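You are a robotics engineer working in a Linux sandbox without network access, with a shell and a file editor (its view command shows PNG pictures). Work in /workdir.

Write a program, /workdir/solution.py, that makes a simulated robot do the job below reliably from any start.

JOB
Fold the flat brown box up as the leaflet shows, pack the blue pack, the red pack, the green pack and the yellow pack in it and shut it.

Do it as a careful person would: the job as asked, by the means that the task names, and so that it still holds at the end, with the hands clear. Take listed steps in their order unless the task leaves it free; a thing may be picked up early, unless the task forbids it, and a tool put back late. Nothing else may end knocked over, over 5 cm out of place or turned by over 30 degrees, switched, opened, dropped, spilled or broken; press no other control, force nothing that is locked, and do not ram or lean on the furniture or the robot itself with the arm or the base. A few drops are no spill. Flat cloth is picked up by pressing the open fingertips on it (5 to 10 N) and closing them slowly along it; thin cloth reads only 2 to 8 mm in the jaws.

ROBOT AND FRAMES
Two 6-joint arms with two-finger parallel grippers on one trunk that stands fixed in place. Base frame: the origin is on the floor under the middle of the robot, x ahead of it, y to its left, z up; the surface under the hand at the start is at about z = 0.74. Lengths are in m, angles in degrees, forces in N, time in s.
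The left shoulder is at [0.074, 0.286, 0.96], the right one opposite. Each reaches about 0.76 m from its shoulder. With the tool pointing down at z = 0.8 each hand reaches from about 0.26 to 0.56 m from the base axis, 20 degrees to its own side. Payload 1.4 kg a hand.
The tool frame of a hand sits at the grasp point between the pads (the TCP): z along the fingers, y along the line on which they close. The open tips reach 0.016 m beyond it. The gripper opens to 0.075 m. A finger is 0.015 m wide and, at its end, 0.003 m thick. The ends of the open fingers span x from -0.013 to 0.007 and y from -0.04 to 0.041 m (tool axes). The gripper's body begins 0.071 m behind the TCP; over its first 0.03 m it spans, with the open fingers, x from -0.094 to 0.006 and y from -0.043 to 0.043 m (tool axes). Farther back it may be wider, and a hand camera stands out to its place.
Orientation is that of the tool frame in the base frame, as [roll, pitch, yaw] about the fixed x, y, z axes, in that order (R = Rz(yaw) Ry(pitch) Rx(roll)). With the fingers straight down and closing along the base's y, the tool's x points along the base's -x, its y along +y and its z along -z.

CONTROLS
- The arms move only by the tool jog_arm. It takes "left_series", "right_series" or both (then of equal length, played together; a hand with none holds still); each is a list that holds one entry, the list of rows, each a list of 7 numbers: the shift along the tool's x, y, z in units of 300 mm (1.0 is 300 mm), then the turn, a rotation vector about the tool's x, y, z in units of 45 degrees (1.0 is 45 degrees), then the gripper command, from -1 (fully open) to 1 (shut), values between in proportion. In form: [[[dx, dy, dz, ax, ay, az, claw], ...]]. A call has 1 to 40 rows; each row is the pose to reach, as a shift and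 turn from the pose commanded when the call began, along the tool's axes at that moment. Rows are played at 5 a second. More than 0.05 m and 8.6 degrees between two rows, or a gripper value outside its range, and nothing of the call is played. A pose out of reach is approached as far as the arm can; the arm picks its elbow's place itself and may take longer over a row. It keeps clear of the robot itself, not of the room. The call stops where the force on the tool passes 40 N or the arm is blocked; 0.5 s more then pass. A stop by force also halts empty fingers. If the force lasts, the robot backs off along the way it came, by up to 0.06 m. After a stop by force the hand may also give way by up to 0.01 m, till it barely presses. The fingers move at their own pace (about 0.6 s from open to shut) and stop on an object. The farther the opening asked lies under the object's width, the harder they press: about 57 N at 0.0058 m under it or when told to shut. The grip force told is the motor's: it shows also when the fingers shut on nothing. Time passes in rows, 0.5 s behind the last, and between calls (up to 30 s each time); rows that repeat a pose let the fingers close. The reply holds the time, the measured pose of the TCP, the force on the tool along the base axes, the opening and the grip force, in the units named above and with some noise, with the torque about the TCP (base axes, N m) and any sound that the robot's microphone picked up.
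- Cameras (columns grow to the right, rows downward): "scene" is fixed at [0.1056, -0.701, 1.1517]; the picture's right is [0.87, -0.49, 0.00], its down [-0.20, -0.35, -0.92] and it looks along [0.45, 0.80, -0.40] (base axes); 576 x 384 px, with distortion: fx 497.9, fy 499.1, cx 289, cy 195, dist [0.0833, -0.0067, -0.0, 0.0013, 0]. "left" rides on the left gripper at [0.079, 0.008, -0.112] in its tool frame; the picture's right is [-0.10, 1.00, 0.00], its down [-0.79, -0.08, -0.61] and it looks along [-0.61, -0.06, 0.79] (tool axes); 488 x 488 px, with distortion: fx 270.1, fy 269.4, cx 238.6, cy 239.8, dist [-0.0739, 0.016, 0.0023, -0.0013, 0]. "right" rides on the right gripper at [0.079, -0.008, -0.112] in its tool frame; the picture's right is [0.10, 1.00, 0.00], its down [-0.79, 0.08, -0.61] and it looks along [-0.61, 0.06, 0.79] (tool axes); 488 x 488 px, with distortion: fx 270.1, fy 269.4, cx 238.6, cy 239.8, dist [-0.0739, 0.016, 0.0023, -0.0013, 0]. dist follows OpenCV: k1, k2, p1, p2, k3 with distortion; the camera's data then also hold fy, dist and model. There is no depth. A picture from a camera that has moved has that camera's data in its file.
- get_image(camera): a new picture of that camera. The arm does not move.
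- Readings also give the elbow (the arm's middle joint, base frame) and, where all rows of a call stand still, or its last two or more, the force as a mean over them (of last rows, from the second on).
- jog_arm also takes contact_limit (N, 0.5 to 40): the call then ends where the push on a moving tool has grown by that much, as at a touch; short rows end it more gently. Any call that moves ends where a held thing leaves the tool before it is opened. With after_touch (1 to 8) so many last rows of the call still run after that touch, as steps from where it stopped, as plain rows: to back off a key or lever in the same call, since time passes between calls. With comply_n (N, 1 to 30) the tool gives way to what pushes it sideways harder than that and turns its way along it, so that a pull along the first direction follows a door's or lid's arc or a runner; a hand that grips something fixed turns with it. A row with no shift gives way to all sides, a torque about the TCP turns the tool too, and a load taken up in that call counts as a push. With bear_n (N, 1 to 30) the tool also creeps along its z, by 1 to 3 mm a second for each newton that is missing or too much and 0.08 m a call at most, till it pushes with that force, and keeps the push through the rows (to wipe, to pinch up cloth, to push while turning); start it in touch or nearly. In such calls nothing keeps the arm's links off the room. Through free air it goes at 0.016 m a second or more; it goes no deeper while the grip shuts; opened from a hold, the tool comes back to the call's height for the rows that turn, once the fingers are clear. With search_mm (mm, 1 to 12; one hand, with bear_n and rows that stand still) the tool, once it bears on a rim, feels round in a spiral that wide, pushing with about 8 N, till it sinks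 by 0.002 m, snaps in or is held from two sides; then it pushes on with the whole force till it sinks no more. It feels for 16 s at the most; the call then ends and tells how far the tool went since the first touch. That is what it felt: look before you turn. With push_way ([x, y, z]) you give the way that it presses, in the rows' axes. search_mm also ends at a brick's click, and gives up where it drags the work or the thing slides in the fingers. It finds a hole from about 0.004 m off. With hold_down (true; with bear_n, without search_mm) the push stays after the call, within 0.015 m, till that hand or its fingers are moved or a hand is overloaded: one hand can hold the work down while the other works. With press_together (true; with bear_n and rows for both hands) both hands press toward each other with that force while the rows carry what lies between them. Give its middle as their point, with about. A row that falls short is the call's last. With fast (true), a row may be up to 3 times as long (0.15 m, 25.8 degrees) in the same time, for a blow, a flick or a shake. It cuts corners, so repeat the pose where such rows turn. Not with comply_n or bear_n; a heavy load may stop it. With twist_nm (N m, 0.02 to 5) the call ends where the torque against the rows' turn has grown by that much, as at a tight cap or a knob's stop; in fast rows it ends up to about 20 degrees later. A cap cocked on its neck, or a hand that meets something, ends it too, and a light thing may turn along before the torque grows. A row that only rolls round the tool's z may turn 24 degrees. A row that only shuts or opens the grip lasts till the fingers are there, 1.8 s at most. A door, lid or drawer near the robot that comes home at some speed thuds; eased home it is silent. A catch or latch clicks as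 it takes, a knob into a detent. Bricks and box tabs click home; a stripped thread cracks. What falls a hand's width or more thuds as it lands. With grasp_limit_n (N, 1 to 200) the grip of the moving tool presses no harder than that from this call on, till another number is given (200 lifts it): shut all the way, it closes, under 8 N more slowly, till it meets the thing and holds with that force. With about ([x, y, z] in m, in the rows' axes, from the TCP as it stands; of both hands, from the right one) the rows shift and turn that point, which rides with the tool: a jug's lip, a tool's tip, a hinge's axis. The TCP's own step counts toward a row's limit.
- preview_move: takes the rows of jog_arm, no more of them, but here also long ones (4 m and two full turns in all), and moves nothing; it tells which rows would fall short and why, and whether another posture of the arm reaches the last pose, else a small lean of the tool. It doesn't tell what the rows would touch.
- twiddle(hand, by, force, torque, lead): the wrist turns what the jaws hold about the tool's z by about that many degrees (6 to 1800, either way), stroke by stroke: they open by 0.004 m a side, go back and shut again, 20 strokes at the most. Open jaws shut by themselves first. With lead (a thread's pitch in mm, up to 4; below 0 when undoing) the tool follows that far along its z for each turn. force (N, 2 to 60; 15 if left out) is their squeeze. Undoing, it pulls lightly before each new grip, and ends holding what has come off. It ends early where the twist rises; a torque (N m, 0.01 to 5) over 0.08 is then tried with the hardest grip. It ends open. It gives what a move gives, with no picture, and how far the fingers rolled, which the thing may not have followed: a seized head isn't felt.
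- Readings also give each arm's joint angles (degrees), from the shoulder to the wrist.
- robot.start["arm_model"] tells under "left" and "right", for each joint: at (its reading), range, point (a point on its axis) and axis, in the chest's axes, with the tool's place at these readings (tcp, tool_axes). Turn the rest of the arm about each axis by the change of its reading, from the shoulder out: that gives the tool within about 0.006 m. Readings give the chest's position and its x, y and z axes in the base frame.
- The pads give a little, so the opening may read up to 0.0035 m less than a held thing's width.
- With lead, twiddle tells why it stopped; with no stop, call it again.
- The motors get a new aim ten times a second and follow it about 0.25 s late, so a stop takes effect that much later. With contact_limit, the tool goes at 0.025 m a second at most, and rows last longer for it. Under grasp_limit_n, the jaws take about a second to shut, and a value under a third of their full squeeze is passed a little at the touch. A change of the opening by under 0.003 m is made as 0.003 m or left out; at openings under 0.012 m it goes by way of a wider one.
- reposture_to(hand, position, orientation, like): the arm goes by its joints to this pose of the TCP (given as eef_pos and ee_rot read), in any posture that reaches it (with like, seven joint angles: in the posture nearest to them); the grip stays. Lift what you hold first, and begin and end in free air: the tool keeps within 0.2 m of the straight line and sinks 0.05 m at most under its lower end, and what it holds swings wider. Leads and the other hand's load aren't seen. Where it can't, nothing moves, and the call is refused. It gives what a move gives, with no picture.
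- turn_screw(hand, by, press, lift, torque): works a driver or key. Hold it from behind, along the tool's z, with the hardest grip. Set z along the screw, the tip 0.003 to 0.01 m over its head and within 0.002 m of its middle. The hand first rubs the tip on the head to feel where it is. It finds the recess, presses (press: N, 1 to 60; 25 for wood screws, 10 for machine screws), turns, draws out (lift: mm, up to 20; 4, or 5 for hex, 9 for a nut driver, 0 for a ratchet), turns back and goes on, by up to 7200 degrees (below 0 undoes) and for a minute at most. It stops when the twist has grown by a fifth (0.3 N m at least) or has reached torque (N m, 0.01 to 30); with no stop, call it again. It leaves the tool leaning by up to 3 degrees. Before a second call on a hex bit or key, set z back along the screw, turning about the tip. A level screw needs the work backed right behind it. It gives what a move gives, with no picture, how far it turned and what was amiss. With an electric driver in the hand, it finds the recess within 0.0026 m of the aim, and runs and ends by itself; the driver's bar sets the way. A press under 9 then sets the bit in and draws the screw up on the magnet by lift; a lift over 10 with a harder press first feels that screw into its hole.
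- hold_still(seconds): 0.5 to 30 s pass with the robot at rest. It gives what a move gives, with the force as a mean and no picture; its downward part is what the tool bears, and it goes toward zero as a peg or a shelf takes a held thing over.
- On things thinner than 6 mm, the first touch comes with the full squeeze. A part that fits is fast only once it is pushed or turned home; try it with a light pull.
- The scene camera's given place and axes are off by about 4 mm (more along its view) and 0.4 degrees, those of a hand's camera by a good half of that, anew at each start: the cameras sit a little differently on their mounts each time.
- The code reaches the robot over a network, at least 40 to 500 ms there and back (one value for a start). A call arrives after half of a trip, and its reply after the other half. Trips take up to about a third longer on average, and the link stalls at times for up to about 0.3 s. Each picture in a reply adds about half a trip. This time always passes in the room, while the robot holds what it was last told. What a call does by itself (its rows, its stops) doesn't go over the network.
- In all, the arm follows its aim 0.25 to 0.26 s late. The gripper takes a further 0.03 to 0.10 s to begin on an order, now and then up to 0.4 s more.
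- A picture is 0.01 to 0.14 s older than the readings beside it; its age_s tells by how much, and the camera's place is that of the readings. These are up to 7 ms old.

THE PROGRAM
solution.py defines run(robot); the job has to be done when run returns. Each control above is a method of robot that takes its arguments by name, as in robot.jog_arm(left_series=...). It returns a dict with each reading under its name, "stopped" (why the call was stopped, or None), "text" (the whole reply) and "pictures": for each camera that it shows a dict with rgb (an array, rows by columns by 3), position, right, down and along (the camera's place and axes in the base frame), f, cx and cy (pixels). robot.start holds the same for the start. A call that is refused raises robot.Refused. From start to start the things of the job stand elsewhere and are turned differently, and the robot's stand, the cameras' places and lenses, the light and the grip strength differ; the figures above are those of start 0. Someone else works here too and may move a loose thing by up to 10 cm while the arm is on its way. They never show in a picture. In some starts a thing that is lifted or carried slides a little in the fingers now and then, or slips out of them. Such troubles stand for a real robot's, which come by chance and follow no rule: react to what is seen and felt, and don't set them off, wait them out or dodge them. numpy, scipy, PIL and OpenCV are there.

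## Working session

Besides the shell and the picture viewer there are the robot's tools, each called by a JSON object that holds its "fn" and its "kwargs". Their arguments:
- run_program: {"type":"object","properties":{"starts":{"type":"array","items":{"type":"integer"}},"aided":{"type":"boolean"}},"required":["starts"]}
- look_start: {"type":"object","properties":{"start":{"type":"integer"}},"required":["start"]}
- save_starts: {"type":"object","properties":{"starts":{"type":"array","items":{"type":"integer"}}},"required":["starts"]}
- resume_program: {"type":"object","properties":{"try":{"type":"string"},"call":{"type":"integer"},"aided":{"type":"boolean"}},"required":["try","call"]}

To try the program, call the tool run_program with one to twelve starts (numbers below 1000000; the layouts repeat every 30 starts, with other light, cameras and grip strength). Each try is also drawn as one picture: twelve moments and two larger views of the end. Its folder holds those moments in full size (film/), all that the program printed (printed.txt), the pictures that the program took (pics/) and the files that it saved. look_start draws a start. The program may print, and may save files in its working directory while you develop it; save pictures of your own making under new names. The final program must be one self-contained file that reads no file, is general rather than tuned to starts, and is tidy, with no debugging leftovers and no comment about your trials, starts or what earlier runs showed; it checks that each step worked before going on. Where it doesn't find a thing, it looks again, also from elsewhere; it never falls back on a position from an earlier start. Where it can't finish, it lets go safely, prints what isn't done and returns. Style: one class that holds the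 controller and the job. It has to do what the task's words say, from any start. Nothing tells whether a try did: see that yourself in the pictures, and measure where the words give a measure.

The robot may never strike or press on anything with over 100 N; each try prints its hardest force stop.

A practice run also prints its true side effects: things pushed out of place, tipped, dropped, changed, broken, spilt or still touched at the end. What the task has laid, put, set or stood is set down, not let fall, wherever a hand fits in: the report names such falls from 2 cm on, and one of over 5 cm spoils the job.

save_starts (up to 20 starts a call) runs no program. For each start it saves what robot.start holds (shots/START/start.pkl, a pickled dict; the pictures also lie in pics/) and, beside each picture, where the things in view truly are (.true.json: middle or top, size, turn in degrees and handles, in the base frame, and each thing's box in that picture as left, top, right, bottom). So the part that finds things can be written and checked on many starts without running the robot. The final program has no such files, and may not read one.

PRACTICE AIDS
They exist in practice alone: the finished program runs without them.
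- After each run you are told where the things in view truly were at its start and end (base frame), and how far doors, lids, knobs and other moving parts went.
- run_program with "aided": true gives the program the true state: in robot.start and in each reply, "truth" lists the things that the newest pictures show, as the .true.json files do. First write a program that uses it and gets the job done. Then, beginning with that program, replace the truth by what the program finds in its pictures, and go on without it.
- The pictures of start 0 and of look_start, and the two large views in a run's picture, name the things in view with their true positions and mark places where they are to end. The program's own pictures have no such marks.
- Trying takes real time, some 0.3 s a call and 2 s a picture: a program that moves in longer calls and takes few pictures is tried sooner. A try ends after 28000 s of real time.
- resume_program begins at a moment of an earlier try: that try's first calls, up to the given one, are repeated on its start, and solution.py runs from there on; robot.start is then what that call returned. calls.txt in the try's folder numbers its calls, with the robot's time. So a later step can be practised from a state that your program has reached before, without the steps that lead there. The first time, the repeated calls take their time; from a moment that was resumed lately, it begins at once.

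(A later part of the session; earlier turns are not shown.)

```bash
cd /workdir; sed -n 760,1120p dev/core.py
```

```text
        """Measure the box from where the hand stands, or from above a spot; failing that, from further off."""
        views = [self.view(hand) if spot is None else self.look(hand, self.at(*spot), distance)]
        if self.measure(views + [self.view('scene')], names):
            return
        for spot, radius, angle in (((0, 30), .03, 12), ((0, -40), .12, 30), ((0, 100), .15, 60)):
            views.insert(0, self.look(hand, self.at(*spot), .3))
            both, before = views + [self.view('scene')], self.state.copy()
            self.search(both, radius, range(-angle, angle + 1, 3))
            if self.measure(both, names):
                return
            self.state = before
        raise Trouble('the box is not to be seen')

    def calibrate(self, hand):
        """Learn how far an arm's readings and its camera are off, by the box seen from several sides."""
        views = [self.look(hand, self.at(*spot), distance, (roll, roll * .6, 0)) for spot, distance, roll in (
            ((0, -40), .3, 0), ((50, -70), .21, -70), ((-50, 50), .21, 70), ((0, 90), .26, 0))]
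        self.sight_fingertips(hand, views)
        views.append(self.view('scene'))
        for radius, angle in ((.02, 6), (.15, 45), (.25, 180)):
            before = self.state.copy()
            self.search(views, radius, range(-angle, angle + 1, 3))
            if self.measure(views, learn=True):
                return
            self.state = before
        raise Trouble('the box is not to be seen')

    # ---------------------------------------------------------------- creasing a flap that lies flat

    def straddle(self, site, inside, tilt, width=WIDE, lift=0., opening=None, press=0., share=1., pull=0.):
        """A waypoint for a hand that stands across a crease.

        Its inner fingertip is on the panel, inside from the crease, and bears the press (with
        share 1; both tips alike with 0). The outer tip is width away, raised by the tilt.
        """
        crease, outward, flip, lean = site
        across = cos(tilt) * outward + sin(tilt) * Z
        axes = turn(across, lean) @ tool_axes(sin(tilt) * outward - cos(tilt) * Z, flip * across)
        inner = crease - inside * outward + Z * (CARD + lift + .005 * abs(sin(lean)))
        force = press * (.06 * X - Z) - pull * outward
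        return (inner + across * width / 2, axes, width if opening is None else opening,
                np.r_[force, np.cross(-across * width / 2 * share, force)])

    def site(self, hand, name):
        """Where and how a hand can stand across a flap's crease, and how far it can tilt there."""
        way, (crease, _, places) = PANELS[name][1], CREASES[name]
        along = Y if way[0] else X
        for tilt in (36, 30, 24):
            for lean in (0, 10, -10, 20, -20):
                for place in places:
                    for flip in (1, -1):
                        spot = way * crease + along * place
                        site = self.at(*spot), self.way(way), flip, lean
                        ways = [self.straddle(site, .02, -3, lift=.06), self.straddle(site, .02, tilt)]
                        if all(self.posture(hand, *way[:2], margin=.12) is not None for way in ways):
                            return site, tilt
        raise Trouble('the %s hand does not reach the %s' % (hand, name))

    def land(self, hand, site, inside, height, press):
        """Set the open hand down across a crease; gives the waypoints that end the way."""
        first = min(inside, .03)
        above, now = self.straddle(site, first, -3, lift=height), self.pose(hand)
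        if np.linalg.norm(above[0] - now[0]) > .05 or np.linalg.norm(above[1] - now[1]) > .6:
            self.swing(hand, *self.straddle(site, first, -3, lift=height + .01)[:3])
        self.move(**{hand: [self.straddle(site, first, -3, lift=lift) for lift in (height, height - .005, .022)] + [
            self.straddle(site, inside, -3, lift=lift) for lift in (.014, .01)]}, step=.012)
        return [self.straddle(site, inside, -3, lift=lift) for lift in (.006, .004, .002, 0)] + [
            self.straddle(site, inside, -3, press=press, share=0)]

    def pinch(self, hand, name, furthest=180, squeeze=16, press=29, pull=3):
        """Press the fingers on a flap's edge and on the panel inside it, and tilt the edge up."""
        site, most = self.site(hand, name)
        inside = .068 - CREASES[name][1] * cos(self.fold(name))
        least = (inside + CARD) * sin(furthest) / sin(furthest - most)
        ways = self.land(hand, site, inside, .065, press)
        ways += [self.straddle(site, inside, -3, .066, 0, max(least, .043), press, .5)] * 4
        ways += [self.straddle(site, inside, tilt, .066 - tilt * .0003, 0, least, press, 1, min(pull, tilt / 2))
                 for tilt in np.linspace(3, most, 7)]
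        self.move(**{hand: ways}, hold=2, degrees=7, grasp_limit_n=squeeze)
        self.await_fingers(hand)
        self.note(hand, 'top')
        ways = [self.straddle(site, inside, most, width, press=18)
                for width in np.linspace(self.opening(hand), WIDE, 5)[1:]]
        self.move(**{hand: ways + [self.straddle(site, inside, most / 2, press=10), self.straddle(site, inside, 5),
                                   self.straddle(site, inside, 0, lift=.06)]}, hold=1)

    def flatten(self, hand, name, press=27):
        """Fold a raised flap right over, so that it stays upright when let go."""
        site, _ = self.site(hand, name)
        length = CREASES[name][1]
        inside = min(.069 - length * cos(self.fold(name)), length + .008)
        half = inside + .004
        ways = self.land(hand, site, inside, .06, press)
        ways += [self.straddle(site, inside, 24, width, press=press, pull=3) for width in np.linspace(WIDE, half, 6)]
        self.move(**{hand: ways}, hold=1, grasp_limit_n=25)
        self.note(hand, 'half')
        slip = -self.strays(hand) @ PANELS[name][1] / 1000
        last = inside - .026 + np.clip(slip - .003, 0, .022)
        ways = [self.straddle(site, inside, 24, width, press=press, pull=3) for width in np.linspace(half, last, 6)]
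        self.move(**{hand: ways[1:]}, hold=2)
        self.note(hand, 'closed')
        for tilt in (16, 8) if 'side' in name else (16, 8, 2):
            self.move(**{hand: self.straddle(site, inside, tilt, last, press=press, share=.3, pull=4)},
                      hold=3)
            self.note(hand, 'flat')
        ways = [self.straddle(site, inside, 24, width, press=20) for width in np.linspace(last, WIDE, 5)]
        self.move(**{hand: ways + [self.straddle(site, inside, 10, press=10), self.straddle(site, inside, 0),
                                   self.straddle(site, inside, 0, lift=.06)]}, hold=1)

    def crease(self, hand, name, goal, furthest=180):
        """Fold a flap, no further than furthest, till it stays up at the goal angle when let go."""
        if self.fold(name) > goal:
            return
        flattened = 0
        self.bent |= {name} | {flap for flap in FLAPS if PANELS[flap][0] == name}
        if name == 'inner wall':
            self.state[FOLD['wall top']] = np.radians(7)
        for _ in range(9):
            if self.at(0, 0)[0] < self.table_edge + .055:
                self.bring(self.flat_station, self.at(0, 0)[1])
            if furthest < 180:
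                self.attempt(self.pinch, hand, name, furthest + 8 * flattened)
                flattened += self.fold(name) > goal * .6
            elif self.fold(name) < 48:
                self.attempt(self.pinch, hand, name)
            else:
                flattened += self.attempt(self.flatten, hand, name)
            self.survey(hand, [name])
            self.note(hand, 'measured')
            if flattened > 1 or self.fold(name) > goal and (flattened or furthest < 180):
                return
        raise Trouble('the %s does not stay up' % name)

    # ---------------------------------------------------------------- ears

    def sweep(self, hand, name, anchors, path, shift, press=22):
        """Stand on the card with one fingertip and swing an ear round with the other.

        The hand aims off by shift, which is brought up to date by how far it slips towards the robot.
        """
        end, outward = PANELS[name][1], PANELS[PANELS[name][0]][1]
        sense = -np.cross(outward, end)[2]

        def waypoint(point, lift=0., load=0.):
            span = self.at(*(outward * point[0] + end * point[1] + Z * 4.2)) - stand
            width, across = min(np.linalg.norm(span), WIDE), unit(unit(span) + Z * .085)
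            axes = turn(across * sense, point[2]) @ tool_axes(np.cross(across, np.cross(across, Z)), across * sense)
            return (stand + shift + across * width / 2 + Z * lift, axes, width,
                    np.r_[-load * Z, np.cross(-across * width / 2, -load * Z)])

        for anchor in anchors:
            stand = self.at(*(outward * anchor[0] + end * anchor[1] + Z * 4.2))
            if all(self.posture(hand, *waypoint(point)[:2], margin=.05) is not None for point in path):
                break
        self.swing(hand, *waypoint(path[0], .065)[:3])
        self.move(**{hand: [waypoint(path[0], lift) for lift in (.06, .05, .04, .03, .02, .01)]})
        ways = [waypoint(path[0], lift) for lift in (.006, .003, 0)] + [waypoint(path[0], 0, press)]
        for a, b in zip(path, path[1:]):
            ways += [waypoint(point, 0, press) for point in np.linspace(a, b, 4)[1:]]
        self.move(**{hand: ways}, hold=10, grasp_limit_n=14)
        self.note(hand, 'swept')
        slip = -self.strays(hand)[0] / 1000
        ways = [waypoint(point, 0, press) for point in path[:0:-1]]
        self.move(**{hand: ways + [waypoint(path[1]), waypoint(path[1], .06), (None, None, WIDE)]}, hold=2)
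        shift[0] = np.clip(slip - .007, 0, .008)

    def first_sweep(self, name):
        """An ear's first sweep, begun further out where its side leans out or it points outwards itself."""
        def moved(point, part):
            angle = min(self.fold(name) + 8, 0) * part
            return np.r_[hinge + turn(Z, angle)[:2, :2] @ (point[:2] - hinge) + out * part, point[2:]]

        hinge, out = np.array([96.5, 70.7]), max(45 * cos(self.fold(PANELS[name][0])) - 6, 0) * np.array([1, .5])
        anchors, path = FIRST_SWEEP
        return [moved(anchor, 1) for anchor in anchors], list(map(moved, path, (1, .75, .55, .35, .3)))

    def fold_ear(self, hand, name, goal=72):
        side, end = PANELS[name][:2]
        outward, shift = PANELS[side][1], np.zeros(3)
        for _ in range(6):
            if self.fold(name) > goal:
                return
            self.square(hand, side, 78 if self.fold(name) < 32 else 66)
            if self.fold(name) < 32:
                anchors, path = self.first_sweep(name)
            else:
                anchors, path = SECOND_SWEEP
                path = path[int(self.fold(name) > 65):None if goal > 80 else 6]
            self.attempt(self.sweep, hand, name, anchors, path, shift)
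            self.survey(hand, [name], outward * 70 + end * 65 + Z * 40, .21)
            self.note(hand, 'measured')
        if self.fold(name) < goal - 8:
            raise Trouble('the %s does not stay folded in' % name)

    def square(self, hand, side, least=78):
        """Set a side upright again that leans out."""
        if self.fold(side) < least:
            self.attempt(self.slide, hand, side, np.zeros(3), 0)
            self.survey(hand, [side])
            self.note(hand, 'measured')

    # ---------------------------------------------------------------- moving the box on the table

    def stance(self, hand, places, along, across, leans=(0, 10, 20, 30)):
        """Tool axes near the wanted ones with which a hand reaches all the places."""
        away = unit((places[0] - self.arm[hand]['points'][0]) * [1, 1, 0])
        for lean in leans:
            for way in across:
                axes = tool_axes(turn(np.cross(away, Z), lean) @ along, way)
                if all(self.posture(hand, place, axes, margin=.1) is not None for place in places):
                    return axes
        raise Trouble('the %s hand does not reach %s' % (hand, places[0].round(3)))

    def slide(self, hand, side, shift, angle):
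        """Take the box by a side and slide it over the table, turning it about its middle."""
        centre, outward = self.at(0, 0), PANELS[side][1]
        spin = turn(Z, angle)
        for lean, flip in [(lean, flip) for lean in (0, 12, -12, 24, -24) for flip in (1, -1)]:
            grip = self.at(*(outward * 97.5 + Z * 20))
            axes = turn(self.way(X), lean) @ tool_axes(-Z, flip * self.way(X))
            end = centre + shift + spin @ (grip - centre)
            ways = [(grip + Z * .05, axes), (grip, axes), (end - Y * shift[1] / 2, spin @ axes), (end, spin @ axes)]
            if all(self.posture(hand, *way, margin=.15) is not None for way in ways):
                break
        self.swing(hand, *ways[0], .06)
        self.move(**{hand: ways[1]}, step=.012)
        self.grip(hand, 30)
        self.note(hand, 'gripped')
        if self.opening(hand) > .008 or self.pose(hand)[0][2] > grip[2] + .015:
            raise Trouble('the %s is not in the fingers' % side)
        self.move(**{hand: ways[2:]}, step=.015, degrees=4, hold=1)
        self.note(hand, 'slid')
        self.move(**{hand: [(None, None, .06), (None,), (end + Z * .07, None, WIDE)]})
        self.state[BOX] += shift[0], shift[1], np.radians(angle)

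    def bring(self, x, y, slack=.02):
        """Slide the box square to the robot, to its place for the work that comes next.

        A long turn is made there, in strokes, and so that the lid passes on the robot's side.
        """
        for _ in range(8):
            shift = np.array([x, y, TABLE]) - self.at(0, 0)
            angle = 90 - (np.degrees(self.state[BOX][2]) + 90) % 360
            if abs(shift[0]) < .014 and abs(shift[1]) < slack and abs(angle) < 5:
                return
            if abs(angle) > 60:
                angle = 0 if np.linalg.norm(shift) > .05 else np.sign(angle) * 60
            side = max(self.bent & set(SIDES), key=lambda side: self.way(PANELS[side][1]) @ [-1, .3, 0])
            self.attempt(self.slide, 'left', side, shift, angle)
            self.survey('left', [side])
            self.note('left', 'measured')
        raise Trouble('the box does not slide into place')

    def bring_for(self, name, margin, y, slack=.02):
        """Slide the box so that a far flap is within reach, and a near one has the table under it."""
        self.bring(max(self.flat_station, self.table_edge + margin * name.startswith('left')), y, slack)

    # ---------------------------------------------------------------- the front wall

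    def pin(self, hand, x, y, way, press, lean=40):
        """Hold the floor down with both fingertips, the hand leaning one way."""
        spot = self.at(x, y, 3) + Z * .004
        axes = self.stance(hand, [spot + Z * .07, spot], -cos(lean) * Z - sin(lean) * way, [np.cross(way, Z)])
        self.swing(hand, spot + Z * .08, axes, .04)
        self.move(**{hand: [(spot + Z * lift,) for lift in (.07, .012, .006, .002)]
                     + [(spot, None, None, press * (.06 * X - Z))]}, step=.012, hold=1)
        self.note(hand, 'pinned')

    def roll(self, hand, place=-51):
        """Lift the front wall by its far end, curl that over the ears and squeeze the two walls together."""
        def waypoint(out, up, tilt, width, push=0., press=0., opening=None):
            outward = self.way(-Y)
            across = cos(tilt) * outward - sin(tilt) * Z
            axes = turn(across, np.interp(tilt, (10, 40), (28, 20))) @ tool_axes(
                -sin(tilt) * outward - cos(tilt) * Z, -across)
            force = -push * outward - press * Z
            return (self.at(place, -74 - out, up) + across * width / 2, axes, width if opening is None else opening,
                    np.r_[force, np.cross(-across * width / 2, force)])

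        wall = self.fold('front wall')
        if wall < 25 or self.fold('inner wall') < 60:
            self.swing(hand, *waypoint(110, 70, 40, .003)[:3], hold=2)
            self.move(**{hand: [waypoint(110, 20, 40, .003), waypoint(108, 6, 40, .003)]}, step=.012)
            self.note(hand, 'down')
            self.move(**{hand: [waypoint(*way) for way in (
                (85, 7, 40, .003, 1, -1), (78, 15, 40, .003, 2, -2), (71, 29, 40, .003, 2.5, -2),
                (61, 44, 38, .01, 2.5, -2), (46, 58, 34, .03, 2, -1), (27, 69, 30, .046, 2, 0), (6, 75, 28, .05, 2, 0),
                (-14, 75, 26, .05, 2, 2))]}, step=.006)
            curl = CURL
        else:
            self.swing(hand, *waypoint(-25, 112, 30, WIDE)[:3], hold=2)
            out = 51 * cos(wall) - 57
            self.move(**{hand: [waypoint(out, 107, 30, WIDE), waypoint(out, 38 * sin(wall) + 37, 30, WIDE),
                                waypoint(-53, 76, 30, WIDE, 2.5), waypoint(-63, 77, 30, WIDE, 4.5)]}, step=.008, hold=2)
            curl = (-33, 61, 30, .04, 2), *CURL[2:]
        self.note(hand, 'lifted')
        press = 6
        for way in curl:
            for tries in range(3):
                goal = waypoint(way[0] + 2 * tries, *way[1:], press)
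                self.move(**{hand: goal}, step=.006, degrees=3, hold=2, grasp_limit_n=40)
                self.note(hand, 'roll %.0f' % press)
                high = (self.pose(hand)[0] - goal[0])[2]
                press = np.clip(press + 300 * high, 3, 15)
                if high < .005:
                    break
            if high > .012:
                raise Trouble('the inner wall is stuck on the ears')
        self.move(**{hand: waypoint(-7, 19, 0, .009, 0, 5, 0)}, hold=7)
        self.note(hand, 'squeezed')
        self.mark('squeezed')

    def assume(self, **folds):
        for name, degrees in folds.items():
            self.state[FOLD[name.replace('_', ' ')]] = np.radians(degrees)

    def press_home(self):
        """While the right hand holds the two walls together, press on their top till the tabs click."""
        self.assume(front_wall=90, wall_top=57, inner_wall=122, left_side=88, right_side=88,
                    left_front_ear=90, right_front_ear=90)
        tip, axes = self.pose('left', self.joints['left'])
        self.move(left=[(tip - axes[:, 2] * .015, None, None, np.zeros(3)), (tip - axes[:, 2] * .11,),
                        (self.at(72, 60, 110),)])
        self.move(right=(None, None, 0, -10 * Z))
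        for lean, x in product((8, 14, 0, 22), (55, 65, 45, 75)):
            axes = turn(self.way(X), -lean) @ turn(Z, -20) @ tool_axes(-Z, self.way(X))
            if self.allowed('left', self.at(x, -76, 51), axes, -30 * Z):
                break
        self.note('left', 'chosen %s %s' % (lean, x))
        self.move(left=(self.at(x, -66, 100), axes, .018), hold=2)
        self.measure([self.view('left')])
        self.note('left', 'measured')
        grip, down = self.pose('right', self.joints['right'])[0], .06 * X - Z
        for y, gap in ((-73, .011), (-75.5, .013), (-70.5, .012)):
            spot = self.at(x, y, 51)
            self.move(left=[(spot + Z * .012,), (spot,), (spot, None, None, 16 * down)], step=.005, hold=2)
            self.note('left', 'press')
            self.move(right=[(None, None, None, -6 * Z), (None, None, gap)], hold=6, grasp_limit_n=7)
            self.move(right=[(None, None, None, -9 * Z), (None, None, 0, -12 * Z)], hold=10)
            self.note('right', 'eased')
            for press in range(19, 32, 3):
                self.move(left=(spot, None, None, press * down), hold=5)
                self.note('left', 'press %d' % press)
                if self.clicks:
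                    return
            self.move(left=(spot, None, None, 10 * down))
            self.move(right=[(None, None, .014, np.zeros(3)), (grip,), (None, None, 0)], hold=8, grasp_limit_n=40)
            self.move(right=(None, None, 0, -10 * Z), left=[(spot, None, None, np.zeros(3))])
            self.move(left=(spot + Z * .015,), step=.005)

    def lock_front(self):
        """Roll the front wall over the ears and press its tabs home."""
        for _ in range(4):
            for side in SIDES:
                self.square('left', side, 81)
            for ear in FRONT_EARS:
                if self.fold(ear) < 68 and self.fold('front wall') < 25:
                    self.fold_ear('left', ear)
            if self.fold('front wall') + self.fold('inner wall') < 12:
                self.crease('left', 'inner wall', 12, 65)
            self.bring(self.station, .19, .012)
```

```bash
cd /workdir; sed -n 1120,1640p dev/core.py
```

```text
            self.bring(self.station, .19, .012)
            if 'front wall' not in self.bent:
                self.park('left')
                self.calibrate('right')
                self.park('right')
            self.mark('before roll')
            self.clicks = 0
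            try:
                self.pin('left', -12, 25, self.way(Y), 24)
                self.roll('right')
                self.press_home()
            except Trouble as trouble:
                self.note(trouble, 'trouble')
            self.stand_back()
            self.bent |= {'front wall'}
            if self.clicks:
                self.assume(wall_top=90, inner_wall=90)
                self.survey('left', ['front wall'], (0, 30))
            else:
                self.assume(wall_top=22, inner_wall=70)
                self.survey('left', ['front wall', 'inner wall'], (0, 30))
            self.note('left', 'measured')
            if self.fold('front wall') > 80:
                self.assume(front_wall=90, wall_top=90, inner_wall=90, left_side=89, right_side=89,
                            left_front_ear=90, right_front_ear=90)
                self.bent -= {'front wall', 'wall top', 'inner wall', *FRONT_EARS}
                return
        raise Trouble('the front wall does not lock')

    # ---------------------------------------------------------------- the back wall and the lid

    def on_lid(self, wall, lid, x, out, depth):
        """A point out along the lid and depth inside it (mm), with the lid's length and inward ways."""
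        along = cos(wall + lid) * self.way(Y) + sin(wall + lid) * Z
        inward = np.cross(self.way(X), along)
        hinge = self.at(x, 74 + 45 * cos(wall), 1.5 + 45 * sin(wall))
        return hinge + (along * out + inward * depth) / 1000, along, inward

    def lift_back(self, hand):
        """Take the lid by a wing close to its crease and swing the back wall upright with it."""
        def waypoint(wall, push=0., opening=None, lift=0):
            point, _, inward = self.on_lid(wall, 0, 86, 48, 15 + lift)
            return point, turn(self.way(X), np.interp(wall, (0, 55, 92), (-10, 0, 35))) @ tool_axes(
                -Z, self.way(X)), opening, push * inward

        self.swing(hand, *waypoint(0, 0, .068, 60)[:3], hold=1)
        self.move(**{hand: waypoint(0)}, step=.012)
        self.note(hand, 'at wing')
        self.grip(hand, 10)
        self.note(hand, 'wing gripped')
        if not .001 < self.opening(hand) < .009:
            raise Trouble('the wing is not in the fingers')
        self.move(**{hand: [waypoint(wall, 3.5) for wall in (*range(10, 90, 10), 92)]}, step=.008, hold=15)
        self.note(hand, 'upright')
        self.move(**{hand: [waypoint(80, 2), waypoint(65, 1), waypoint(52), (None, None, .04)]}, step=.01, hold=3)
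        self.move(**{hand: (self.pose(hand)[0] + Z * .11,)})

    def raise_back(self):
        """Crease the back wall, so that it stays half up with the lid."""
        for _ in range(3):
            if self.fold('back wall') < 8:
                self.fold_wings(78)
            for ear in BACK_EARS:
                if self.fold(ear) < 79:
                    self.fold_ear('left', ear, 83)
            self.bring(self.station, .19, .012)
            self.mark('before lift')
            self.bent |= {'back wall'}
            try:
                self.swing('left', self.at(86, 167, 130), tool_axes(-Z, X))
                self.pin('right', -30, 10, self.way(-Y), 18, 42)
                self.lift_back('left')
                self.move(right=[(None, None, None, np.zeros(3)), (self.at(-30, -30, 70),), (self.at(-30, -80, 110),)])
            except Trouble as trouble:
                self.note(trouble, 'trouble')
                self.stand_back()
            self.park('right')
            self.assume(back_wall=41)
            self.survey('left', ['back wall'], (0, 30))
            self.note('left', 'measured')
            if self.fold('back wall') > 30:
                return
        raise Trouble('the back wall does not stay up')

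    def facing(self, hand, lean):
        """Tool axes for a hand that leans away from the front wall and closes across it."""
        return self.stance(hand, [self.at(0, -56, 57)], sin(lean) * self.way(Y) - cos(lean) * Z,
                           (self.way(Y), self.way(-Y)))

    def brace(self, hand):
        """Lay the shut fingers on the top of the front wall, so that the box stays put."""
        self.swing(hand, self.at(0, -80, 105), self.facing(hand, 70), .003)
        self.move(**{hand: [(self.at(0, -62, 70),), (self.at(0, -60, 52),), (self.at(0, -60, 49),),
                            (None, None, None, -12 * Z)]}, step=.008, hold=2, grasp_limit_n=40)

    def strays(self, hand, place=None):
        """How far the fingertips are from a place, or from where they were sent, in mm along the box's axes."""
        place = self.pose(hand, self.joints[hand])[0] if place is None else place
        return (self.pose(hand)[0] - place) @ self.frames()['floor'][0] * 1000

    def nudge(self, hand, place):
        """Correct the aim of a hand that pushes till its fingertips are at a place. Tells whether they got there."""
        for _ in range(4):
            miss = place - self.pose(hand)[0]
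            if np.linalg.norm(miss) > .003:
                aim = self.pose(hand, self.joints[hand])[0] + np.clip(miss * 1.2, -.01, .01)
                self.move(**{hand: (aim,)}, step=.005, hold=2)
                self.note(hand, 'folded more')
        return np.linalg.norm(place - self.pose(hand)[0]) < .007

    def behind_lid(self, wall, lid, out, tilt=22, force=0., drag=0., off=0):
        """A waypoint for fingertips that push on the lid's outside, out from its crease."""
        point, along, inward = self.on_lid(wall, lid, 0, out, -3 - off)
        across = cos(tilt) * self.way(Y) - sin(tilt) * Z
        axes = turn(across, -.4 * tilt) @ tool_axes(np.cross(across, self.way(X)), across)
        return point, axes, .003, force * inward + drag * along

    def lid_angle(self):
        """The lid's angle, as told by the left fingertips that lie on it."""
        _, y, z = self.strays('left', self.at(0, 74, 46.5))
        return np.degrees(np.arctan2(-y, z) + .0025 / np.hypot(y, z) * 1000)

    def push_over(self, goal, out):
        """Push the back wall upright and the lid over to an angle. Gives the angle that the hand aims at."""
        wall, lid = self.fold('back wall'), self.fold('lid')
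        first, force = np.interp(wall + lid, (45, 95), (72, 25)), 195 / out
        tip, axes, _, _ = self.behind_lid(wall, lid, 247 - first, 35, off=42)
        self.lift('left')
        self.swing('left', np.r_[tip[:2], max(tip[2], TABLE + .21)], axes, .003, hold=3)
        self.move(left=[(tip,), self.behind_lid(wall, lid, 135, 45, off=36),
                        self.behind_lid(wall, lid, first + 18, 45, off=18)])
        self.note('left', 'behind')
        aim = goal - 5
        self.move(left=[self.behind_lid(max(wall, 55), min(lid, aim), first, 45, 1),
                        self.behind_lid(max(wall, 75), min(lid + 3, aim), min(first, out), 38, 2)]
                  + [self.behind_lid(90, angle, part, 22, force, 1) for angle, part in np.linspace(
                      (min(lid + 10, aim), min(first, out)), (aim, out), 4)], step=.008, hold=1)
        self.note('left', 'over')
        for _ in range(3):
            if abs(goal - self.lid_angle()) > 2:
                aim += np.clip(goal - self.lid_angle(), -10, 10)
                self.move(left=self.behind_lid(90, aim, out, 22, force, 1), step=.004, hold=1)
                self.note('left', 'over %.0f %.0f' % (aim, self.lid_angle()))
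        if abs(self.lid_angle() - goal) > 7:
            raise Trouble('the lid does not come over')
        return aim

    def close_lid(self):
        """Push the lid over from behind with one hand while the other steers its flap inside."""
        def tuck(y, z, force=0.):
            return self.at(0, y, z), self.facing('right', 25), .003, force * (self.way(Y) + .4 * Z)

        def press(angle, force, drag=0.):
            return self.behind_lid(90, angle, out, 22, force, drag)

        flap, out = min(self.fold('lid flap'), 70), np.interp(self.fold('lid'), (10, 40), (65, 45))
        self.brace('right')
        self.note('right', 'braced')
        aim = self.push_over(np.interp(flap, (35, 60), (72, 64)), out)
        lid = self.lid_angle()
        edge = 74 - 138 * sin(lid) - 36.6 * sin(lid + flap)
        level = max(31.5 + 138 * cos(lid) + 36.6 * cos(lid + flap), 65)
        self.move(right=[(self.at(0, -60, 52), None, None, np.zeros(3)), (self.at(0, -61, 57),), (self.at(0, -63, 61),),
                         (None,), (None,), (self.at(0, -112, 62),), tuck(edge - 28, level)], step=.01, hold=2)
        self.move(right=tuck(edge - 22, level), hold=2)
        self.note('right', 'before')
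        self.note('left', 'waits %.0f' % self.lid_angle())
        if abs(self.lid_angle() - lid) > 7:
            raise Trouble('the box has slipped')
        self.move(left=[press(aim, 195 / out, 1), press(aim + 2, 390 / out, 3)],
                  right=[tuck(edge + 2, level), tuck(-50, 64, 5)], step=.005, hold=2)
        self.note('right', 'folded')
        for y in (-48, -45, -42):
            if self.strays('right')[2] > 6 or not self.nudge('right', self.at(0, y, 58)):
                raise Trouble('the flap is not caught')
            held = self.pose('right', self.joints['right'])[0]
            self.move(left=press(82, 18, 3), right=(held - self.way(Y) * .004 - Z * .003,), step=.003, hold=3)
            self.note('right', 'entered')
            self.note('left', 'entered %.0f' % self.lid_angle())
            if self.lid_angle() > 77:
                break
            self.move(left=press(aim + 2, 390 / out, 3), right=(held,), step=.005, hold=2)
        if not 77 < self.lid_angle() < 100:
            raise Trouble('the flap does not go in')
        self.move(left=[press(82, 12, 2), press(84, 9, 1), press(91, 11)],
                  right=[tuck(-59, 55, 3), tuck(-72, 72), tuck(-110, 110)], step=.006, hold=3)
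        self.note('left', 'pressed')
        self.move(left=[press(90, 0), self.behind_lid(90, 90, out, off=80)], step=.01)

    # ---------------------------------------------------------------- the packs

    def sight(self, view, name, tolerance=1.):
        """Fit a pack's shape to its colour in a picture. Tells whether it was seen."""
        def misses(guess, size):
            corners = CORNERS * size @ rotation(Z * guess[2]).T + [*guess[:2], TABLE]
            miss = (project(view, eye, corners) @ around).max(0) - extent
            return np.where(miss > 0, np.log1p(np.abs(miss)), miss)

        (length, width, height), (low, high), (rim, core), _ = PACKS[name]
        eye, around = self.eye(view), np.array([cos(np.arange(0, 360, 10)), sin(np.arange(0, 360, 10))])
        hue = cv2.cvtColor(view['colour'], cv2.COLOR_RGB2HSV)[..., 0]
        vivid = np.ptp(view['colour'], axis=2) / (view['colour'].max(2) + 25)
        fits = []
        for least in (rim, (rim + core) / 2):
            mask = ((hue - low) % 360 < high - low) & (vivid > least)
            count, parts = cv2.connectedComponents(cv2.dilate(mask.astype('u1'), np.ones((5, 5), 'u1')))
            for part in np.flatnonzero(np.bincount(parts[mask & (vivid > core)], minlength=count) > 5):
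                pixels = np.argwhere(mask & (parts == part))[:, ::-1]
                ray = eye[1] @ np.r_[(pixels.mean(0) - [view['cx'], view['cy']]) / view['f'], 1]
                spot = eye[0] + ray * (TABLE + height / 2 - eye[0][2]) / min(ray[2], -.01)
                if not (.2 < spot[0] < .85 and -.5 < spot[1] < .55):
                    continue
                extent, scale = (pixels @ around).max(0), np.sqrt(1 + np.ptp(pixels, axis=0).max() / 60)
                for (size, handicap), yaw in product((((length, width, height), 0), ((length, height, width), .25),
                                                      ((width, height, length), .3)), (0, 1, 2)):
                    fit = least_squares(misses, np.r_[spot[:2], yaw], args=(size,), x_scale=(.01, .01, .3), max_nfev=12)
                    fits.append((np.sqrt(np.mean(fit.fun ** 2)) / scale + handicap, fit.x, size))
        miss, (x, y, yaw), size = min(fits, key=lambda fit: fit[0], default=(9, (0, 0, 0), None))
        self.note(miss, 'miss')
        if miss < tolerance:
            self.packs[name] = np.array([x, y, TABLE]), rotation(Z * yaw), np.array(size)
        return miss < tolerance

    def crowding(self, name, points):
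        """How near points come to the box and to the other packs that are as tall as they are low."""
        things = [pack for other, pack in self.packs.items() if other != name]
        things.append((self.at(0, 0), self.frames()['floor'][0], np.array([.2, .155, .05])))
        gap = .03
        for centre, spin, size in things:
            local = (points - centre) @ spin
            beyond = np.linalg.norm(np.maximum(np.abs(local[:, :2]) - size[:2] / 2, 0), axis=1)
            gap = min(gap, beyond[local[:, 2] < size[2] + .006].min(initial=1))
        return 1 - gap / .03

    def grasps(self, hand, name, square):
        """Ways to take a pack from the table, the better ones first: fingertip place, axes and width.

        Unless the grasp has to be square to the pack, the hand may take it askew or by one end.
        """
        centre, spin, size = self.packs[name]
        options = []
        for quarter, skew, lean, shift in product(range(4), (0,) if square else (0, 20, -20, 40, -40),
                                                  (0, 10, -10) if square else (0, 12, -12, 24, -24, 35, 45, 53),
                                                  (0,) if square or size[0] < .06 else (0, .033, -.033)):
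            across = turn(Z, 90 * quarter + skew) @ spin[:, 1]
            width = size[1 - quarter % 2] / cos(skew) + .01 * abs(sin(skew))
            axes = turn(across, -lean) @ tool_axes(-Z, across)
            tip = centre + spin[:, 0] * shift + axes[:, 2] * [.008, .008, 0] + Z * (.003 + .006 * abs(sin(lean)))
            if width < .05:
                cost = abs(lean) / 30 + (skew / 25) ** 2 + abs(shift) * 30 + width * 60
                options.append((cost + 4 * self.crowding(name, tip + hand_shape(width + .024) @ axes.T) ** 2, tip, axes, width))
        for _, tip, axes, width in sorted(options, key=lambda option: option[0]):
            if self.reaches(hand, tip, axes):
                yield tip, axes, width

    def reaches(self, hand, tip, axes):
        """Whether a hand can come down to a pose from above, clear of the trunk."""
        return (tip - .1 * axes[:, 2])[0] > .22 and all(
            self.posture(hand, tip + Z * lift, axes, margin=.08) is not None for lift in (0, .07))

    def route(self, hand, name, aside=False):
        """How a hand can carry a pack: the left into the box, the right to where the left reaches it, or aside.

        Gives the poses along the way, the width that is gripped and the pack's new pose; or None.
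        """
        centre, spin, size = self.packs[name]
        for tip, axes, width in self.grasps(hand, name, hand == 'left'):
            if hand == 'left':
                across = self.way(Y)
                goals = [(self.at(*PACKS[name][3], 3),
                          np.degrees(np.arctan2(np.cross(axes[:, 1], across)[2], axes[:, 1] @ across)))]
            else:
                places = (product((0, .07, .14), (-.18, -.26, -.34)) if aside
                          else [(-.01, .02), (.03, .02), (-.04, .02), (0, -.02), (-.04, -.02), (-.04, -.06)])
                goals = [(np.array([self.station + x, y, TABLE]), angle)
                         for x, y in places for angle in range(-180, 181, 30)]
            costs = []
            for place, angle in goals:
                swivel = turn(Z, angle)
                shape = np.r_[tip - centre + hand_shape(width + .024) @ axes.T, PACK_RIM * (size + [.03, .05, 0]) @ spin.T]
                away = unit((place - self.arm[hand]['points'][0]) * [1, 1, 0])
                costs.append(4 * self.crowding(name, place + shape @ swivel.T) + away @ swivel @ axes[:, 0] / 2
                             + abs(angle) / 200 - place[1] * 5 + abs(place[0] - self.station) * 3)
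            for place, angle in [goals[i] for i in np.argsort(costs)[:60]]:
                ways = [(centre + (place - centre) * part + turn(Z, angle * part) @ (tip - centre),
                         turn(Z, angle * part) @ axes) for part in np.linspace(0, 1, 7)]
                if all(self.reaches(hand, *way) for way in ways[:0:-1]):
                    return ways, width, (place, turn(Z, angle) @ spin, size)
        return None

    def make_room(self, hand):
        other = HANDS[hand == 'left']
        if abs(self.pose(other)[0][1]) < .33:
            self.park(other)

    def find_pack(self, name):
        """Look for a pack where it last was, then all over the table."""
        spots = [self.packs.pop(name)[0][:2]] if name in self.packs else []
        for x, y in spots + [(.45, -.17), self.at(0, 0)[:2], (.62, -.12), (.45, 0), (.35, -.3), (.6, -.33), (.34, -.08)]:
            hand = 'left' if y > .05 else 'right'
            self.make_room(hand)
            view = self.look(hand, np.array([x, y, TABLE]), .3)
            for other in PACKS:
                if other not in self.stowed:
                    self.sight(view, other, 1. if other == name else .7)
            if name in self.packs:
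                return
        if not self.sight(self.view('scene'), name):
            raise Trouble('the %s pack is not to be seen' % name)

    def carry(self, hand, name, aside=False):
        """Take a pack, carry it low and set it down."""
        self.make_room(hand)
        if hand == 'left':
            self.survey(hand, spot=(0, 30))
        for _ in range(3):
            ways, width, goal = self.route(hand, name, aside) or give_up('the %s pack is out of reach' % name)
            tip, axes = self.pose(hand)
            if np.linalg.norm(ways[0][0] + Z * .07 - tip) < .03 and np.linalg.norm(ways[0][1] - axes) < .5:
                break
            self.swing(hand, ways[0][0] + Z * .075, ways[0][1], WIDE, hold=2)
            if not self.sight(self.view(hand), name):
                raise Trouble('the %s pack is not where it was' % name)
            self.note(name, 'pack')
        (tip, axes), lift = ways[0], Z * (.06 if hand == 'left' else .042)
        self.move(**{hand: [(tip + Z * .055, axes, width + .024), (tip + Z * .012,), (tip + Z * .004,), (tip,)]},
                  step=.012, hold=1)
        self.note(hand, 'down')
        self.grip(hand, 12)
        self.note(hand, 'gripped')
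        if self.opening(hand) < .012:
            raise Trouble('the %s pack was missed' % name)
        end = ways[-1][0] - Z * .001
        self.move(**{hand: [(tip + lift,)] + [(place + lift, tool) for place, tool in ways[1:]] + [(None,)]},
                  step=.025, degrees=8, carrying=True)
        self.note(hand, 'carried')
        self.packs[name] = goal
        self.move(**{hand: [(end + Z * .012,), (end + Z * .004,), (end,)]}, step=.012, hold=1, carrying=True)
        self.note(hand, 'set')
        loose = self.opening(hand) + .012
        self.move(**{hand: [(None, None, loose), (None,), (None,), (end + Z * .085,), (None, None, WIDE)]}, hold=3)
        if not self.sight(self.view(hand), name):
            raise Trouble('the %s pack is not where it was put' % name)
        self.note(name, 'pack')

    def drag(self, hand, name):
        """Lay the shut fingers on one end of a pack that can't be gripped where it is, and draw it in."""
        centre, spin, size = self.packs[name]
        base = self.arm[hand]['points'][0]
        start = min((centre + spin @ [end * max(size[0] / 2 - .02, 0), 0, size[2]] for end in (1, -1)),
                    key=lambda spot: np.linalg.norm(spot - base))
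        away = unit((start - base) * [1, 1, 0])
        end = start - away * np.clip(np.linalg.norm((start - base)[:2]) - .4, -.08, .1)
        self.make_room(hand)
        axes = self.stance(hand, [start, start + Z * .05, end], -Z, (away, -away), range(0, 80, 4))
        self.swing(hand, start + Z * .06, axes, .003, hold=2)
        self.move(**{hand: [(start + Z * .012,), (start + Z * .004,), (start,), (start, None, None, -7 * Z)]}, hold=1)
        self.note(hand, 'on pack')
        self.move(**{hand: (end,)}, step=.008, hold=1)
        self.note(hand, 'dragged')
        self.move(**{hand: [(None, None, None, np.zeros(3)), (end + Z * .08,)]})

    def clear_table(self):
        """Move packs aside that lie where the front wall is to be rolled."""
        for name in PACKS:
            for _ in range(3):
                if name not in self.packs:
                    self.find_pack(name)
                centre, spin, size = self.packs[name]
                rim = centre + PACK_RIM * size @ spin.T
                if not np.any((np.abs(rim[:, 0] - self.station + .03) < .16) & (rim[:, 1] > -.125)):
                    break
                if not self.attempt(self.carry, 'right', name, True):
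                    self.find_pack(name)
        self.park('right')

    def lies_inside(self, name, slack):
        """Whether a pack lies clear of the box's walls, and within slack of its own place."""
        centre, spin, size = self.packs[name]
        floor, origin = self.frames()['floor']
        corners = (centre + CORNERS * size @ spin.T - origin) @ floor
        return (np.all(np.abs(corners[:, :2] - [0, .004]) < [.088, .064])
                and np.linalg.norm(centre - self.at(*PACKS[name][3])) + .04 * abs(spin[:, 0] @ floor[:, 1]) * (size[0] > .06) < slack)

    def stow(self, name):
        """Put a pack in the box."""
        sure = name in self.packs
        for tries in range(9):
            if not sure:
                self.find_pack(name)
            if self.lies_inside(name, .018 if tries < 5 else 1):
                self.stowed.add(name)
                return
            hand = next((hand for hand in HANDS if self.route(hand, name)), None)
            sure = hand and self.attempt(self.carry, hand, name)
            if not hand:
                self.attempt(self.drag, HANDS[int(self.packs[name][0][1] < .05)], name)
        raise Trouble('the %s pack is not in the box' % name)

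    def shut(self):
        """Close the lid till it stays down by itself."""
        if 'lid' not in self.bent:
            self.survey('left', ['back wall', 'lid flap'], (0, 60))
            self.note('left', 'measured')
            self.bring(self.station, .19, .015)
            self.bent |= {'lid'}
        for _ in range(3):
            if self.at(0, 0)[1] < .07:
                raise Trouble('the box has been pushed too far')
            self.mark('before close')
            try:
                self.close_lid()
            except Trouble as trouble:
                self.note(trouble, 'trouble')
                self.withdraw('right')
                self.withdraw('left')
                self.attempt(self.lift, 'left')
            self.park('right')
            self.call('hold_still', seconds=3)
            self.find_lid()
            self.note('left', 'measured')
            if self.fold('back wall') + self.fold('lid') > 173:
                return
        raise Trouble('the lid does not stay shut')

    def lift(self, hand):
        tip = self.pose(hand)[0]
        self.move(**{hand: (tip + Z * max(TABLE + .22 - tip[2], 0),)})

    def find_lid(self):
        """Measure the back wall and the lid, whose angles depend on each other."""
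        views = [self.look('left', self.at(*spot), .3) for spot in ((-110, 50), (0, 10))] + [self.view('scene')]
        spread, before, fits = np.zeros(SIZE), self.state, []
        spread[BOX] = .01, .01, .08
        spread[[FOLD[name] for name in ('back wall', 'lid', 'lid flap', *WINGS)]] = .15, .2, .2, .05, .05
        for wall, lid in ((88, 93), (50, 45), (48, 25), (41, 0), (22, 78)):
            self.state = before.copy()
            self.assume(back_wall=wall, lid=lid, lid_flap=55)
            self.search(views, .12, range(-24, 25, 4))
            for _ in range(2):
                shares, self.state, _ = self.fit(views, np.diag(spread ** 2), self.state)
            if self.fold('back wall') < 105 and self.fold('lid') < 105:
                fits.append((np.mean(shares), self.state))
        share, self.state = max(fits, key=lambda fit: fit[0], default=(0, before))
        self.note([share], 'shares')
        if share < .55:
            self.state = before
            raise Trouble('the lid is not to be seen')

    # ---------------------------------------------------------------- the job

    def find_table_edge(self, view):
        """Find how near the table comes to the robot: the last line across which the picture turns darker."""
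        xs, ys = np.mgrid[.16:.4:.004, -.35:.6:.01]
        pixels = project(view, self.eye(view), np.stack([xs, ys, np.full(xs.shape, TABLE)], -1))
        level = np.log(sample(view['bright'], pixels, np.nan) + 5)
        step = level[4:] - level[:-4]
        lines = xs[:-4, 0][(step > .15).sum(1) > .48 * np.maximum(np.isfinite(step).sum(1), 25)]
        furthest = min(self.at(0, 0)[0] - .12, .35)
        self.table_edge = min(max(lines, default=furthest), furthest)

    def find_box(self):
        views = [self.view(camera, picture) for camera, picture in self.robot.start['pictures'].items()]
        self.state[BOX] = .47, .12, 0
        self.search(views, .25, range(0, 360, 4))
        self.park('left')
        self.calibrate('right')
        self.park('right')
        self.calibrate('left')
        self.find_table_edge(next(view for view in views if view['camera'] == 'scene'))
        free = max(self.at(x, y)[0] for _, _, _, outline in PANELS.values() for x, y in outline)
        self.flat_station = min(self.state[BOX][0], .43)
        self.station = np.clip(free - .115, self.flat_station, .43)

    def fold_sides(self):
        near, far = sorted(SIDES, key=lambda side: self.way(PANELS[side][1])[0])
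        self.crease('left', near, 74)
        self.bring(self.flat_station, .3)
        self.calibrate('left')
        self.crease('left', far, 74)

    def fold_ears(self):
        for ear in BACK_EARS + FRONT_EARS:
            self.bring_for(ear, .11, .3)
            self.fold_ear('left', ear, 83 if ear in BACK_EARS else 72)

    def fold_wings(self, goal=88):
        for wing in WINGS:
            if self.fold(wing) < goal:
                self.bring_for(wing, .135, .2, .04)
                self.crease('left', wing, 88)

    def fold_lid_flaps(self):
        self.fold_wings()
        self.crease('left', 'lid flap', 60, 130)

    def manage(self, step):
        """Do a step of the job; where it fails, stand back and look at the box anew. Tells whether it is done."""
        try:
            step()
            return True
        except Trouble as trouble:
            print('Interrupted, as %s.' % trouble)
            self.stand_back()
            self.attempt(self.survey, 'left', (), (0, 30))
            return False

    def work(self):
        steps = [('find the box', self.find_box), ('fold the sides up', self.fold_sides),
                 ('fold the ears in', self.fold_ears), ('clear the table', self.clear_table),
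                 ('lock the front wall', self.lock_front), ('fold the wings and the flap', self.fold_lid_flaps),
                 ('raise the back wall', self.raise_back),
                 *[('pack the %s pack' % name, partial(self.stow, name)) for name in PACKS], ('shut the lid', self.shut)]
        for i, (words, step) in enumerate(steps):
            if self.skip(words): continue
            if not any(self.manage(step) for _ in range(2)):
                print('Not done: %s.' % ', '.join(words for words, _ in steps[i:]))
                break
            self.mark('DONE ' + words)
        self.stand_back()
```

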